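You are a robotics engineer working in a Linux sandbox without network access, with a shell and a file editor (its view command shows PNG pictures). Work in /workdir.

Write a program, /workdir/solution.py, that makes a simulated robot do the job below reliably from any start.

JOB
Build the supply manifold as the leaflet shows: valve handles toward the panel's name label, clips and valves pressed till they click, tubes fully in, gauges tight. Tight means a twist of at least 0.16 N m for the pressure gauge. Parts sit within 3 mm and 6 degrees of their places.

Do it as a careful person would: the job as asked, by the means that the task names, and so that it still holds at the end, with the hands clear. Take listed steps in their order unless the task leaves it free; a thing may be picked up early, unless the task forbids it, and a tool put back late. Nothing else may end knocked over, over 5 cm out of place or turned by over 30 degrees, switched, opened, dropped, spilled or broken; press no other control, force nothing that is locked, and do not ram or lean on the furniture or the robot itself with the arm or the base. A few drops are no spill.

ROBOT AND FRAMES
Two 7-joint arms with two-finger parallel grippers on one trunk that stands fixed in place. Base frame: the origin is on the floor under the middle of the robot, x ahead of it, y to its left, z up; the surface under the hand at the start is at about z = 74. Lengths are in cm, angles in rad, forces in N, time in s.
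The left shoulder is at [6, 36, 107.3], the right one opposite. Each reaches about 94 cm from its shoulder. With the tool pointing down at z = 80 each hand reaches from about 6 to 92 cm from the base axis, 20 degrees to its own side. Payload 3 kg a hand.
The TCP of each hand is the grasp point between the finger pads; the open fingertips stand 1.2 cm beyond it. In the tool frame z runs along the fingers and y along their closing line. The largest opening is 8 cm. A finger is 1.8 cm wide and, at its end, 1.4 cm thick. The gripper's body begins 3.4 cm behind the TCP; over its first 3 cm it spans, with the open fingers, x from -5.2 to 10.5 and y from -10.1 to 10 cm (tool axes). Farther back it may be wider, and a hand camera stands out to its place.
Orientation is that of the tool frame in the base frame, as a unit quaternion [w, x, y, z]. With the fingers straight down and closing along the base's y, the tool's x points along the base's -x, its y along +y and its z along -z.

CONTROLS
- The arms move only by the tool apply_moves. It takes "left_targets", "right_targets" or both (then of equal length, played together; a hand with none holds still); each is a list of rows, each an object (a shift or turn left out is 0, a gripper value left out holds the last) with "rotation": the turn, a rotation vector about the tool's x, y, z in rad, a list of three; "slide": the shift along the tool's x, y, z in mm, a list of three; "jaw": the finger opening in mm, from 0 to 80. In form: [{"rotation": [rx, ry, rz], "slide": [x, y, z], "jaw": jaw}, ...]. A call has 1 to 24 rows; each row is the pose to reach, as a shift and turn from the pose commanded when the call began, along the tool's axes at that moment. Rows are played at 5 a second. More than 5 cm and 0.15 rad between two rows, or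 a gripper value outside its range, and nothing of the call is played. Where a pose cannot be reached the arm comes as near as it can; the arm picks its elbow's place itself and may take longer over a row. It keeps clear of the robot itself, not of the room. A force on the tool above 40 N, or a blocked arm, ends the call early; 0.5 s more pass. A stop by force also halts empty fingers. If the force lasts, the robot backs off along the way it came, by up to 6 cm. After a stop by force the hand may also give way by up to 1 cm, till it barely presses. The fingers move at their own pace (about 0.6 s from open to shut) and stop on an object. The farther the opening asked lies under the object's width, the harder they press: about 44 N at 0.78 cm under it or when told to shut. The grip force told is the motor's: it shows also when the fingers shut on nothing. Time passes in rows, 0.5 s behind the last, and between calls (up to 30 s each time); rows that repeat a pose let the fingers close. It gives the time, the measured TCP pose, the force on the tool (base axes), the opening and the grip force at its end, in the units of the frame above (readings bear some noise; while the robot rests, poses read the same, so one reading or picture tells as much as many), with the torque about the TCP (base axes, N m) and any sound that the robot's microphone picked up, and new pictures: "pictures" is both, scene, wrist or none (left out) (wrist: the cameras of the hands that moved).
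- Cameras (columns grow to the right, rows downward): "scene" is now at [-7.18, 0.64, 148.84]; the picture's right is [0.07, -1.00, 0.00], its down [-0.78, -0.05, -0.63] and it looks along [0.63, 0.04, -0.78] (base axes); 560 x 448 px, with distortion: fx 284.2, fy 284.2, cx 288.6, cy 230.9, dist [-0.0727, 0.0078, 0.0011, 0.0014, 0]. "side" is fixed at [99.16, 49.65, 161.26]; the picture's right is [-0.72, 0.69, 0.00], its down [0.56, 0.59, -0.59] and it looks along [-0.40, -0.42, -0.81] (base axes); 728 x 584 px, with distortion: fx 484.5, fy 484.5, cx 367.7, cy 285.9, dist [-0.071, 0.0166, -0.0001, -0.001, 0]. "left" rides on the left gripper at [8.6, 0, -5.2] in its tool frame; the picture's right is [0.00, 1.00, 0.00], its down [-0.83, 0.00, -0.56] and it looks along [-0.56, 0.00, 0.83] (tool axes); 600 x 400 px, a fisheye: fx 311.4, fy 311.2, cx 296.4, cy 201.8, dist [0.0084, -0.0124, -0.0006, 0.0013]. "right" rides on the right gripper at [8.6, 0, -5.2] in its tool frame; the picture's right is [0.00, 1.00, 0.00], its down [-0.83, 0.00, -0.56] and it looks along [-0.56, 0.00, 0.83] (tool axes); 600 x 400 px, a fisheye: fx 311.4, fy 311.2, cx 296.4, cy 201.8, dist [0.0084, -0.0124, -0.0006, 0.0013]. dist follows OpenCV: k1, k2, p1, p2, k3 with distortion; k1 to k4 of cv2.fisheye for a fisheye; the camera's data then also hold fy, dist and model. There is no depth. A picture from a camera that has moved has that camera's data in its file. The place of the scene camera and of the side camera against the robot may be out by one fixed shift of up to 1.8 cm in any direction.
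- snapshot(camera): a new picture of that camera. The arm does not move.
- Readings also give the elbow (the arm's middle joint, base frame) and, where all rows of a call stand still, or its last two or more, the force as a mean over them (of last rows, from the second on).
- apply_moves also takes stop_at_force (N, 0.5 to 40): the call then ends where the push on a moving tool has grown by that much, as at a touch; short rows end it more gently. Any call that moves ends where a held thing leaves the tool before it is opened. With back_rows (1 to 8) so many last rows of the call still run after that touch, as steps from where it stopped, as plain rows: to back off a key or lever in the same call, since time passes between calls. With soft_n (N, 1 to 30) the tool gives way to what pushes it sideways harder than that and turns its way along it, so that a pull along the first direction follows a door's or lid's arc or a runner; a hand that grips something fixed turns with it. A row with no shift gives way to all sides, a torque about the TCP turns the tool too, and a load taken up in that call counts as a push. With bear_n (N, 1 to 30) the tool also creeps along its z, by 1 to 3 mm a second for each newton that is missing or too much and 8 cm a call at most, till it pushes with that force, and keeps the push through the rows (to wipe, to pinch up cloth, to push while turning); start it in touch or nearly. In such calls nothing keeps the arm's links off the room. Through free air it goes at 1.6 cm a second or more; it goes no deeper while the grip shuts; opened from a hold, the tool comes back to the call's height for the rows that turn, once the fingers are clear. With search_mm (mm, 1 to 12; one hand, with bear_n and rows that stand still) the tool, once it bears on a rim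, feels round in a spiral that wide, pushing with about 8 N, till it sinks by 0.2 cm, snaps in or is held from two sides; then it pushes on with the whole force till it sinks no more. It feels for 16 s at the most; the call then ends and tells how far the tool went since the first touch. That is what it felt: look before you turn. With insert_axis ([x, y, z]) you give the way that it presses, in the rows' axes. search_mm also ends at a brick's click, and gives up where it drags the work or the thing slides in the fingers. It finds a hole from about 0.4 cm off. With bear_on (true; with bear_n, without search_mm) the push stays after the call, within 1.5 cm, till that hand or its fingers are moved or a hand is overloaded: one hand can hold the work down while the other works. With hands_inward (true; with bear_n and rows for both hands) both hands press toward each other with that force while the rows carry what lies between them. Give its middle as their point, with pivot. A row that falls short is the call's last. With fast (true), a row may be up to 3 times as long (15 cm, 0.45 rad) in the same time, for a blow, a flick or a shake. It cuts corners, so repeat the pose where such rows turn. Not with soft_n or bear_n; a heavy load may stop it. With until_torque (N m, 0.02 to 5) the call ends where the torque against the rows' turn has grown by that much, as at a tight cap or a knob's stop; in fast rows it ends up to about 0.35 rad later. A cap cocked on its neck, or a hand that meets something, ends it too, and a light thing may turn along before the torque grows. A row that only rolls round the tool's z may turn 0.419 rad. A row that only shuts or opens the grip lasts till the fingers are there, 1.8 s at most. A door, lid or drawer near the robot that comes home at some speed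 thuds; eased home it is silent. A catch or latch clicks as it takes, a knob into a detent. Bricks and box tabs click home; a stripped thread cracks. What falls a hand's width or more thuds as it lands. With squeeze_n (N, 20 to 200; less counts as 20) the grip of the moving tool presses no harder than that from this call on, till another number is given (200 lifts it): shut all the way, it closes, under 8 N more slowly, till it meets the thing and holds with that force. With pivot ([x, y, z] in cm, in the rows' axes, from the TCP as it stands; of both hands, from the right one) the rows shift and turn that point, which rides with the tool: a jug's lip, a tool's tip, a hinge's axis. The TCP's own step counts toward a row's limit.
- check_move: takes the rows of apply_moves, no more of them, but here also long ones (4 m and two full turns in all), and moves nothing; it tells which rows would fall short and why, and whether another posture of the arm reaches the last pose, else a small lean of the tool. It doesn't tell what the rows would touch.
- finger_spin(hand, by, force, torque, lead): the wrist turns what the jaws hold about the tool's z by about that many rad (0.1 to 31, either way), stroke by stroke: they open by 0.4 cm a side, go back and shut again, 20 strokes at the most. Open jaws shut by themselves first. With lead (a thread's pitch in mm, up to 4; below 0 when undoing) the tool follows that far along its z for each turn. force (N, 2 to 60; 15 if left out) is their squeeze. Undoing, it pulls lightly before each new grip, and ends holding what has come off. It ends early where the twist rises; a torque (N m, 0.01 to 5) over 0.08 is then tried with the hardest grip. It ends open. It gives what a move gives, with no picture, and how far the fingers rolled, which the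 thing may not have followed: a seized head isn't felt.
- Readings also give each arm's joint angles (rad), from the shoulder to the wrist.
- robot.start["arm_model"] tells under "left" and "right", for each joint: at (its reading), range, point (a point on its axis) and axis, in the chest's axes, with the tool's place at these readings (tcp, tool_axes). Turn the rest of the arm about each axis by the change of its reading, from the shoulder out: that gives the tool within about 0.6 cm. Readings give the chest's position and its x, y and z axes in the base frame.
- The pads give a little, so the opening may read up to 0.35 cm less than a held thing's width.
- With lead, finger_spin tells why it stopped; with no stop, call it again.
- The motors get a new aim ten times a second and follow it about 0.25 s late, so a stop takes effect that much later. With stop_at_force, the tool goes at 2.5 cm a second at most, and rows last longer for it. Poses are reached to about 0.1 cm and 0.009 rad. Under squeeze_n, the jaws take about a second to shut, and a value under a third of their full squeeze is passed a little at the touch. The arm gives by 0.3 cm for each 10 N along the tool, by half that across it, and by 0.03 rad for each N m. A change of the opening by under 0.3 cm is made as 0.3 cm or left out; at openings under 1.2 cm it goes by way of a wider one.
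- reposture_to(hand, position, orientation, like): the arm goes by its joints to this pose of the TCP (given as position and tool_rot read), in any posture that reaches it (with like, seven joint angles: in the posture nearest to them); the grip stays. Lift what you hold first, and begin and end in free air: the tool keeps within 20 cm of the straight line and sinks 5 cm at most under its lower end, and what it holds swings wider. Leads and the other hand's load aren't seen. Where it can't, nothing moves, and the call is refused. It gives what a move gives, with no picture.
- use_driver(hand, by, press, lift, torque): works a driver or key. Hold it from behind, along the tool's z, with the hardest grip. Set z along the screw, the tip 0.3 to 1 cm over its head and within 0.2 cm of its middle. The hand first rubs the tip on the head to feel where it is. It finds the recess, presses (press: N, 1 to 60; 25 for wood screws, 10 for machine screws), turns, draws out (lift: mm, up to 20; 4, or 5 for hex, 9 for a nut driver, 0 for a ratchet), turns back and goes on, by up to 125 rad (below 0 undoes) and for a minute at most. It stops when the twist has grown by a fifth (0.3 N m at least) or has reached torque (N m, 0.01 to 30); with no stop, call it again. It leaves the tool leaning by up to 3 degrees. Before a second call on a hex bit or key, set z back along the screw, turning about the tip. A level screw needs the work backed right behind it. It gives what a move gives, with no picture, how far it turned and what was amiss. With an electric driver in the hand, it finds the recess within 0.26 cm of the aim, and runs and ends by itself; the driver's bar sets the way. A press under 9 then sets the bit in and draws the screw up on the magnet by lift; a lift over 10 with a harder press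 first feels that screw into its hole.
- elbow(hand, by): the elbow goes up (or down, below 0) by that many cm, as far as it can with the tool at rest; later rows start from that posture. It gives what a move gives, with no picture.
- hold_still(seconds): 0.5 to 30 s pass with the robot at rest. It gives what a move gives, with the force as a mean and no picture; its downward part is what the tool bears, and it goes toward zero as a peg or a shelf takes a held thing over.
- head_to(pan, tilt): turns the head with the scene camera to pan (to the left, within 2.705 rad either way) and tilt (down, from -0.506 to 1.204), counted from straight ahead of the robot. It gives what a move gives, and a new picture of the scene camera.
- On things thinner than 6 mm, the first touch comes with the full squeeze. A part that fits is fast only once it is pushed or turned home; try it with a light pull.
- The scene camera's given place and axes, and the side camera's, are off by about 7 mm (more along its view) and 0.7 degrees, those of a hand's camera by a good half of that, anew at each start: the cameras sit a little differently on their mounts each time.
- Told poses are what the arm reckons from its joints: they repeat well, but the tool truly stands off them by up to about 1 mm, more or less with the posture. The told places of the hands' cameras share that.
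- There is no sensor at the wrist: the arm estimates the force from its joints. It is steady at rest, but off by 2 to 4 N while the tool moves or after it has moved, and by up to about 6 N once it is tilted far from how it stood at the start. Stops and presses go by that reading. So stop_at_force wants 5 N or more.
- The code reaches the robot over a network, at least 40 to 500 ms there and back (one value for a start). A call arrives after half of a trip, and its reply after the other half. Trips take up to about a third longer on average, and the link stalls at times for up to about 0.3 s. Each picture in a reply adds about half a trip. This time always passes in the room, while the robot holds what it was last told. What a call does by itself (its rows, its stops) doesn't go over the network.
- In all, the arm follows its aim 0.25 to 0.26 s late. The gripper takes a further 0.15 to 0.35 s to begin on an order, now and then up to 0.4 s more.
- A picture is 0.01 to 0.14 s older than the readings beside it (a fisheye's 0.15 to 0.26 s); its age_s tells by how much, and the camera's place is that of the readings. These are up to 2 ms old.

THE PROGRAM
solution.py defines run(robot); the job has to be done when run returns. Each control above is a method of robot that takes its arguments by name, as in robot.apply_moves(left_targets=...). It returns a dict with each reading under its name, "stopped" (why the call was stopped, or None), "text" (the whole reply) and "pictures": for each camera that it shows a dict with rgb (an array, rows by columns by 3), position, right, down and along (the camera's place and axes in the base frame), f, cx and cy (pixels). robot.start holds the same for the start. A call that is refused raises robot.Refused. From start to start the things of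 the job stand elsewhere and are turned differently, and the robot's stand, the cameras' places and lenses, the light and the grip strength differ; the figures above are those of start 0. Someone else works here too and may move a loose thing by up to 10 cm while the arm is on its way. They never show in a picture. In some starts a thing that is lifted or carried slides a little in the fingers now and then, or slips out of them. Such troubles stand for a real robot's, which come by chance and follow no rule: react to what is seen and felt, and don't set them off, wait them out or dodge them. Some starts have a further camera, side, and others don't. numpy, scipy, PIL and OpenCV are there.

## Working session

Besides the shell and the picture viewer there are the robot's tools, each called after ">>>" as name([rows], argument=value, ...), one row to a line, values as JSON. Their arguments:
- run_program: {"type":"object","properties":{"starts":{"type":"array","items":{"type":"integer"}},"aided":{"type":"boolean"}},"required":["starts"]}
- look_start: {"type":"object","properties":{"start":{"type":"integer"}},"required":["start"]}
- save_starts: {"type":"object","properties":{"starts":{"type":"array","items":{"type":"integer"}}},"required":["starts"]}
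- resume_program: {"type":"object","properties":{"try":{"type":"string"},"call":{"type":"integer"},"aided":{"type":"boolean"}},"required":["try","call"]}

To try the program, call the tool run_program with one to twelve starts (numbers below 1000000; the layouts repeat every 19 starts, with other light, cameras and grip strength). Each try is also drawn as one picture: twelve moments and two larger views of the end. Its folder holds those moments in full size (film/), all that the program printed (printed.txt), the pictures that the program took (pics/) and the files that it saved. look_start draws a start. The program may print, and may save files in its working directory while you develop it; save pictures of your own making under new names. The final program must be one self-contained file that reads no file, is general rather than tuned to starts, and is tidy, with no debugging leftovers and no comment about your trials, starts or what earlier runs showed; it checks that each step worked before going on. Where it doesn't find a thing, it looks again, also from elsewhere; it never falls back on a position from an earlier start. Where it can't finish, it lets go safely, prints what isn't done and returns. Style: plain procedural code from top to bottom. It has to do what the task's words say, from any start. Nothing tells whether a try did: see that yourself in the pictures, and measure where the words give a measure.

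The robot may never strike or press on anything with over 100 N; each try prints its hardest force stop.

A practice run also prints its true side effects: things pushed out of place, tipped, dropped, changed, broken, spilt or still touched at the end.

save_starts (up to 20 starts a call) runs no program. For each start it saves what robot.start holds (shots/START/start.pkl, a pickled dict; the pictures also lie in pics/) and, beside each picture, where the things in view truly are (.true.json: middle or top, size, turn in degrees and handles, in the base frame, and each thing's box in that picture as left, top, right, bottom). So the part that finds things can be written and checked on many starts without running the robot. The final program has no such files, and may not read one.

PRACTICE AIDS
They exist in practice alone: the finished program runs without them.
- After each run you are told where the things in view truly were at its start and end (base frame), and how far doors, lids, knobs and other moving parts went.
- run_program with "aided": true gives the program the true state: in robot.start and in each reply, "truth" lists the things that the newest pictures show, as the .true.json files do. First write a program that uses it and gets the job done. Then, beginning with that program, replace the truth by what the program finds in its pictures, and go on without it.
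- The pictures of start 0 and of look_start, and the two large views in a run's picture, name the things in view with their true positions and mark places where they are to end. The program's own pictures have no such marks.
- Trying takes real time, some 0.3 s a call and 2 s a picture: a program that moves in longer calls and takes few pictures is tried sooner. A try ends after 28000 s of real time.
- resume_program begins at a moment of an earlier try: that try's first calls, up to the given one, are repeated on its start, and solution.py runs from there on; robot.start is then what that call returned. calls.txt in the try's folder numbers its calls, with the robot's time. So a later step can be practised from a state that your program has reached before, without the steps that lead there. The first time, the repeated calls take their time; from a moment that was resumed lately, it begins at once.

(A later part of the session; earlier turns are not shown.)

```bash
cd /workdir; ls; ls runs | tail -20; wc -l src/*.py
```

```text
G.json
a.txt
alldet.sh
allplan.sh
b.txt
base.py
build.py
crop.py
det
det.py
dev.py
e1.py
e2.py
e3.py
e3b.py
e3lib.py
e4.py
ed.py
fit.pkl
fitshape.py
kin_test.py
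la.npy
labels.py
lb.npy
lib.py
montage.py
mv.py
old_x_dev.py
pics
ps.txt
rep.py
runs
shots
solution.py
src
src_016
start0
t1.py
t10.py
t11.py
t12.py
t13.py
t14.py
t15.py
t16.py
t17.py
t18.py
t19.py
t2.py
t20.py
t21.py
t22.py
t23.py
t3.py
t4.py
t5.py
t6.py
t7.py
t8.py
t8b.py
t9.py
train.py
v
014_start13
014_start14
014_start2
014_start4
014_start5
014_start6
014_start9
015_start15
015_start16
015_start17
015_start18
016_start11
016_start16
017_start192
017_start200
017_start206
018_start192
018_start197
018_start200
018_start208
   114 src/a_head.py
    74 src/b_kin.py
   198 src/c_shapes.py
   223 src/d_move.py
   292 src/e_see.py
   301 src/f_find.py
   293 src/g_grasp.py
   313 src/h_look.py
   399 src/i_work.py
   113 src/x_dev.py
  2320 total
```

```bash
cd /workdir; cat src/a_head.py src/b_kin.py src/d_move.py
```

```text
"""Builds the supply manifold with two arms and their hand cameras.

Lengths are in cm and angles in rad. A pose is a 4 x 4 matrix; most helpers also take stacks of them.
"""
import functools
import itertools
import math
from types import SimpleNamespace

import cv2
import numpy as np
from scipy import ndimage
from scipy.linalg import block_diag
from scipy.spatial.distance import cdist
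from scipy.spatial.transform import Rotation

ARMS = ("left", "right")
OTHER = {"left": "right", "right": "left"}
SIDE = {"left": 1.0, "right": -1.0}
X, Y, Z = np.eye(3)

state = SimpleNamespace()


class Setback(Exception):
    """A step did not work out; the caller may look again and retry it."""


def among(thing, things):
    return any(thing is other for other in things)


# ---------------------------------------------------------------- poses

def norm(v):
    return np.linalg.norm(v, axis=-1)


def unit(v):
    v = np.asarray(v, float)
    return v / np.maximum(norm(v), 1e-12)[..., None]


def pose(position=(0, 0, 0), rotation=np.eye(3)):
    position, rotation = np.asarray(position, float), np.asarray(rotation, float)
    out = np.zeros(np.broadcast_shapes(position.shape[:-1], rotation.shape[:-2]) + (4, 4))
    out[..., :3, :3], out[..., :3, 3], out[..., 3, 3] = rotation, position, 1.0
    return out


def shift(x=0.0, y=0.0, z=0.0):
    return pose(np.stack(np.broadcast_arrays(x, y, z), -1))


def spin(vector):
    """The pose that turns by a rotation vector."""
    vector = np.asarray(vector, float)
    matrix = Rotation.from_rotvec(vector.reshape(-1, 3)).as_matrix()
    return pose(rotation=matrix.reshape(vector.shape + (3,)))


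def turn(axis, angle):
    return spin(np.asarray(angle, float)[..., None] * axis)


def turn_vector(poses):
    vector = Rotation.from_matrix(poses[..., :3, :3].reshape(-1, 3, 3)).as_rotvec()
    return vector.reshape(poses.shape[:-2] + (3,))


def inverse(poses):
    back = np.swapaxes(poses[..., :3, :3], -1, -2)
    return pose(-(back @ poses[..., :3, 3:])[..., 0], back)


def place(poses, points):
    """Points (n, 3) carried by a pose, or by each of a stack of poses."""
    return np.asarray(points, float) @ np.swapaxes(poses[..., :3, :3], -1, -2) + poses[..., None, :3, 3]


def frame(position, z_axis, x_hint):
    z_axis = unit(z_axis)
    y_axis = unit(np.cross(z_axis, x_hint))
    return pose(position, np.stack(np.broadcast_arrays(np.cross(y_axis, z_axis), y_axis, z_axis), -1))


def moved(poses, offset):
    """Poses shifted along the base's axes."""
    return pose(poses[..., :3, 3] + offset, poses[..., :3, :3])


def gap(first, second):
    """Distance and angle between poses."""
    step = inverse(first) @ second
    return norm(step[..., :3, 3]), norm(turn_vector(step))


def blend(first, second, shares):
    step = inverse(first) @ second
    shares = np.asarray(shares, float)[:, None]
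    return first @ moved(spin(shares * turn_vector(step)), shares * step[:3, 3])


def combinations(*choices):
    """All products of one pose from each stack, in order."""
    out = np.eye(4)[None]
    for stack in choices:
        out = (out[:, None] @ np.reshape(stack, (1, -1, 4, 4))).reshape(-1, 4, 4)
    return out


DOWN = turn(Y, math.pi)


# ---------------------------------------------------------------- the arms' kinematics

def read_arm_model(arm):
    told = state.reply["arm_model"][arm]
    chest = pose(state.reply["chest position"], np.transpose(state.reply["chest axes"]))
    axes = unit(np.array(told["axis"]) @ chest[:3, :3].T)
    cross = np.array([np.cross(np.eye(3), axis) for axis in axes])
    tool = chest @ frame(told["tcp"], told["tool_axes"][2], told["tool_axes"][0])
    return SimpleNamespace(at=np.array(told["at"]), limits=np.array(told["range"]), axes=axes, cross=cross,
                           points=place(chest, told["point"]), tool=tool)


def forward(arm, angles):
    """Tool poses, Jacobians and joint centres for a stack of joint angles."""
    model = state.model[arm]
    change = (angles - model.at)[..., None, None]
    turns = np.eye(3) + np.sin(change) * model.cross + (1 - np.cos(change)) * (model.cross @ model.cross)
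    links = pose(model.points - (turns @ model.points[..., None])[..., 0], turns)
    for joint in range(1, 7):
        links[:, joint] = links[:, joint - 1] @ links[:, joint]
    axes = (links[..., :3, :3] @ model.axes[..., None])[..., 0]
    centres = (links[..., :3, :3] @ model.points[..., None])[..., 0] + links[..., :3, 3]
    tool = links[:, 6] @ model.tool
    jacobian = np.concatenate([np.cross(axes, tool[:, None, :3, 3] - centres) / 30, axes], -1)
    return tool, np.swapaxes(jacobian, 1, 2), centres


def track(arm, angles, goals, rounds, free=np.ones(7)):
    """Least joint motion toward the goals, as the arm makes it. Gives the angles and what is missed."""
    for done in range(rounds + 1):
        tool, jacobian, _ = forward(arm, angles)
        error = np.concatenate([(goals[:, :3, 3] - tool[:, :3, 3]) / 30, turn_vector(goals @ inverse(tool))], 1)
        if done == rounds:
            return angles, norm(error) * 30
        jacobian = jacobian * free
        across = np.swapaxes(jacobian, 1, 2)
        step = (across @ np.linalg.solve(jacobian @ across + 2e-4 * np.eye(6), error[..., None]))[..., 0]
        angles = angles + step / np.maximum(1.0, np.abs(step).max(1, keepdims=True) / 0.5)


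def joint_room(arm, angles):
    """How far the tightest joint is from its end; a stretched elbow counts as an end."""
    low, high = state.model[arm].limits.T
    return np.minimum(np.minimum(angles - low, high - angles).min(-1), angles[..., 3] - 0.62)


def posture(arm, goals):
    """Elbow-up joint angles for the goals, and their room to the joints' ends (below 0: out of reach)."""
    model = state.model[arm]
    ahead = goals[:, :3, 3] - 15 * goals[:, :3, 2] - model.points[0]
    angles = np.tile([0.0, 0.2, 0.0, 2.0, 0.0, 1.0, -0.8], (len(goals), 1))
    angles[:, 0] = np.arctan2(ahead[:, 1], ahead[:, 0]) * model.axes[0, 2]
    tool = forward(arm, angles)[0]
    swing = np.cross(tool[:, :3, 2], goals[:, :3, 2])
    swing = unit(swing) * np.arctan2(norm(swing), (tool[:, :3, 2] * goals[:, :3, 2]).sum(1))[:, None]
    roll = turn_vector(inverse(spin(swing) @ tool) @ goals)[:, 2]
    angles[:, 6] += roll * np.sign(model.axes[6] @ model.tool[:3, 2])
    angles, missed = track(arm, angles, goals, 10, free=np.array([1, 1, 0, 1, 1, 1, 1.0]))
    middle = model.limits[6].mean()
    angles[:, 6] = (angles[:, 6] - middle + math.pi) % (2 * math.pi) - math.pi + middle
    return angles, np.where(missed < 0.05, joint_room(arm, angles), -1.0)


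def follow(arm, start, paths):
    """Joint angles along a stack of tool paths, and each path's least room to the joints' ends."""
    angles = np.broadcast_to(start, (len(paths), 7))
    trail, room = [], np.full(len(paths), np.inf)
    for index in range(paths.shape[1]):
        angles, missed = track(arm, angles, paths[:, index], 2)
        room = np.minimum(room, np.where(missed < 0.3, joint_room(arm, angles), -1.0))
        trail.append(angles)
    return np.stack(trail, 1), room


# ---------------------------------------------------------------- free space

CELL, CORNER, CELLS = 0.2, np.array([10.0, -90.0]), (600, 900)
MARGINS = (0.1, 0.3, 0.6, 1.0, 2.0)


def cells_of(points):
    return tuple(np.clip((points[..., axis] - CORNER[axis]) / CELL, 0, CELLS[axis] - 1).astype(int) for axis in (0, 1))


def disc(radius):
    span = np.arange(-math.ceil(radius), math.ceil(radius) + 1)
    return (np.hypot(span[:, None], span) <= radius + 0.01).astype(np.uint8)


def height_map(without=()):
    """The height of everything known to stand on the table."""
    heights = state.ground.copy()
    for thing in standing():
        if not among(thing, without):
            points = place(thing.pose, thing.dense)
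            np.maximum.at(heights, cells_of(points), points[:, 2].astype(np.float32))
    return heights


def obstacles(without=()):
    """Height maps, widened by each of the margins."""
    heights = height_map(without)
    return [cv2.dilate(heights, disc(margin / CELL)) for margin in MARGINS]


def room_around(maps, poses, points, above=1.0):
    """The widest margin that the points keep at each pose; `above` scales its upright part."""
    room = np.zeros(len(poses))
    for first in range(0, len(poses), 500):
        part = np.float32(poses[first:first + 500, :3])
        there = (part[..., :3] @ np.float32(points).T + part[..., 3:]).swapaxes(1, 2)
        rows, columns = cells_of(there)
        cells, alive = rows * CELLS[1] + columns, np.arange(len(there))
        for margin, heights in zip(MARGINS, maps):
            alive = alive[(there[alive, :, 2] - heights.take(cells[alive])).min(1) > above * margin + 0.05]
            room[first + alive] = margin
    return room


def link_balls(arm, angles):
    """Centres of balls along the upper arm, the forearm and the wrist."""
    centres = forward(arm, angles)[2]
    upper = [centres[:, 0] + share * (centres[:, 3] - centres[:, 0]) for share in (0.0, 0.5)]
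    fore = [centres[:, 3] + share * (centres[:, 5] - centres[:, 3]) for share in np.linspace(0, 1, 6)]
    return np.stack(upper + fore + [centres[:, 6]], 1)


def links_clear(maps, arm, angles):
    under = unit([(math.cos(angle), math.sin(angle), -slope) for slope in (0.3, 1.2) for angle in range(6)] + [-Z])
    points = link_balls(arm, angles)[:, 2:8, None] + 7.5 * under
    return (points[..., 2] > maps[-1][cells_of(points)] + 1.0).all((1, 2))


def arms_apart(arm, angles, other_angles):
    """Rough distance between the arms, hands included."""
    def balls(which, at):
        hand = place(forward(which, at)[0], [(0, -6, -7), (0, 6, -7), (6, 0, -6), (0, 0, -2)])
        return np.concatenate([link_balls(which, at), hand], 1)
    own, other = balls(arm, angles), balls(OTHER[arm], other_angles)
    radii = np.array([8.5] * 8 + [6.0] * 5)
    return (norm(own[:, :, None] - other[:, None]) - radii[:, None] - radii).min((1, 2))


# ---------------------------------------------------------------- moving

def tool_pose(arm):
    w, x, y, z = state.reply[f"{arm}_tool_rot"]
    return pose(state.reply[f"{arm}_position"], Rotation.from_quat([x, y, z, w]).as_matrix())


def joints(arm):
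    return np.array(state.reply[f"{arm}_joint angles"])


def opening(arm):
    return state.reply[f"{arm}_opening"]


def force(arm):
    return np.array(state.reply[f"{arm}_wrist_force"])


def command(control, **arguments):
    try:
        state.reply = getattr(state.robot, control)(**arguments)
    except state.robot.Refused as refusal:
        raise Setback(f"{control} was refused: {refusal}")
    state.clicks += "snap" in state.reply["text"]
    for arm, hold in state.holds.items():
        hold.thing.pose = tool_pose(arm) @ inverse(hold.grasp)
    return state.reply


def rows_for(arm, path, jaw=None):
    steps = inverse(tool_pose(arm)) @ path
    grip = {} if jaw is None else {"jaw": float(np.clip(jaw * 10, 0, 80))}
    return [{"rotation": rotation.tolist(), "slide": (step[:3, 3] * 10).tolist(), **grip}
            for step, rotation in zip(steps, turn_vector(steps))]


def play(arm, path, jaw=None, **options):
    return command("apply_moves", **{f"{arm}_targets": rows_for(arm, np.asarray(path), jaw)}, **options)


def paced(corners, pace):
    """Poses through the corners, at most `pace` cm apart and with a like limit on their turn."""
    distances, angles = gap(corners[:-1], corners[1:])
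    marks = np.concatenate([[0], np.cumsum(np.maximum(distances / pace, angles / min(0.125, pace * 0.05)) + 1e-6)])
    path = []
    for mark in np.linspace(0, marks[-1], 1 + math.ceil(marks[-1]))[1:]:
        leg = min(np.searchsorted(marks, mark) - 1, len(corners) - 2)
        path.append(blend(corners[leg], corners[leg + 1], [(mark - marks[leg]) / (marks[leg + 1] - marks[leg])])[0])


def glide(arm, corners, pace=2.0, jaw=None, **options):
    """Moves through the given poses and checks that the tool got there."""
    path = paced(np.concatenate([tool_pose(arm)[None], np.reshape(corners, (-1, 4, 4))]), pace)
    for leg in np.array_split(path, math.ceil(len(path) / 20)):
        reply = play(arm, np.concatenate([leg, leg[-1:]]), jaw, **options)
        if not reply["stopped"] and norm(force(arm)) < 14 and 0.2 < gap(tool_pose(arm), leg[-1])[0] < 2:
            reply = play(arm, [leg[-1]] * 2, jaw, **options)
        distance, angle = gap(tool_pose(arm), leg[-1])
        if reply["stopped"] or distance > 0.6 or angle > 0.04:
            raise Setback(f"the {arm} hand did not get to its aim ({reply['stopped'] or 'it fell short'})")


def set_jaws(arm, width, **options):
    play(arm, [tool_pose(arm)] * 5, width, **options)


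def carried_points(arm):
    points = [PALM_POINTS[::3], surface(finger_shape(opening(arm)), 1.0)]
    if arm in state.holds:
        hold = state.holds[arm]
        points.append(place(inverse(hold.grasp), hold.thing.points[::2]))
    return np.concatenate(points)


def carried_solids(arm):
    load = [placed(hold.thing.pose, hold.thing.solids) for holder, hold in state.holds.items() if holder == arm]
    return np.concatenate([hand_solids(tool_pose(arm), opening(arm), False)] + load)


def routes(arm, goal, goal_angles):
    """Ways to the goal, the plainest first: up, across with the wrist's natural turn, and down."""
    start, angles = tool_pose(arm), joints(arm)
    shares = np.linspace(0, 1, 25)[:, None]
    turning = forward(arm, angles + shares * (goal_angles - angles))[0]
    turning[0], turning[-1] = start, goal
    found = []
    for height, inward in itertools.product((0, 88, 93, 98, 104, 111), (0, 8, -10)):
        ends = [np.append(end[:2, 3], max(end[2, 3], height)) for end in (start, goal)]
        line = ends[0] + shares * (ends[1] - ends[0])
        line += inward * np.sin(math.pi * shares) * unit((state.model[arm].points[0] - line) * [1, 1, 0])
        across = pose(line, turning[:, :3, :3])
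        legs = np.linspace(0, 1, 6)
        found.append(np.concatenate([blend(start, across[0], legs), across[1:-1], blend(across[-1], goal, legs)]))
    found = np.array(found)
    return found[np.argsort(gap(found[:, :-1], found[:, 1:])[0].sum(1), kind="stable")]


def plan_travel(arm, goal, maps):
    angles, room = posture(arm, goal[None])
    if room[0] < 0.03:
        return None
    paths = routes(arm, goal, angles[0])
    trails, rooms = follow(arm, joints(arm), paths)
    points, other, other_hand = carried_points(arm), joints(OTHER[arm])[None], carried_solids(OTHER[arm])
    for path, trail in zip(paths[rooms > 0.02], trails[rooms > 0.02]):
        fine = paced(path, 1.2)
        kept, apart = room_around(maps, fine, points), arms_apart(arm, trail, other)
        lifting = np.minimum(norm(fine[:, :2, 3] - path[0, :2, 3]) + gap(fine, path[0])[1] * 10,
                             norm(fine[:, :2, 3] - path[-1, :2, 3]) + gap(fine, path[-1])[1] * 10)
        if ((kept >= np.minimum(lifting - 0.2, 2.0)).all() and links_clear(maps, arm, trail).all()
                and apart.min() >= min(3.0, apart[0], apart[-1]) - 2.0
                and (apart.min() > 5 or distance_to(other_hand, place(fine, points[::2])).min() > 3)):
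            return path
    return None


def straighten_elbow(arm):
    """Gives the arm its elbow-up posture again, with the tool at rest."""
    here = tool_pose(arm)
    angles, room = posture(arm, here[None])
    if room[0] > 0.03 and 0.35 < np.abs(angles[0] - joints(arm)).max() < 2.5:
        x, y, z, w = Rotation.from_matrix(here[:3, :3]).as_quat().tolist()
        command("reposture_to", hand=arm, position=here[:3, 3].tolist(), orientation=[w, x, y, z],
                like=angles[0].tolist())


def rest_pose(arm):
    return shift(36, SIDE[arm] * 38, 110) @ DOWN


def travel(arm, goal, jaw=None):
    """Takes the hand through free air to the goal; the other hand makes way if need be."""
    maps = obstacles()
    path = plan_travel(arm, goal, maps)
    if path is None and OTHER[arm] not in state.holds and gap(tool_pose(OTHER[arm]), rest_pose(OTHER[arm]))[0] > 2:
        aside = plan_travel(OTHER[arm], rest_pose(OTHER[arm]), maps)
        if aside is not None:
            glide(OTHER[arm], aside, 4.0)
            path = plan_travel(arm, goal, maps)
    for height in (100, 110):
        if path is None:
            between = shift(52, SIDE[arm] * 22, height) @ DOWN
            detour = plan_travel(arm, between, maps)
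            if detour is not None:
                glide(arm, detour, 4.0)
                straighten_elbow(arm)
                path = plan_travel(arm, goal, maps)
    if path is None:
        raise Setback(f"no clear way for the {arm} hand")
    glide(arm, path, 3.0 if arm in state.holds else 4.0, jaw)
```

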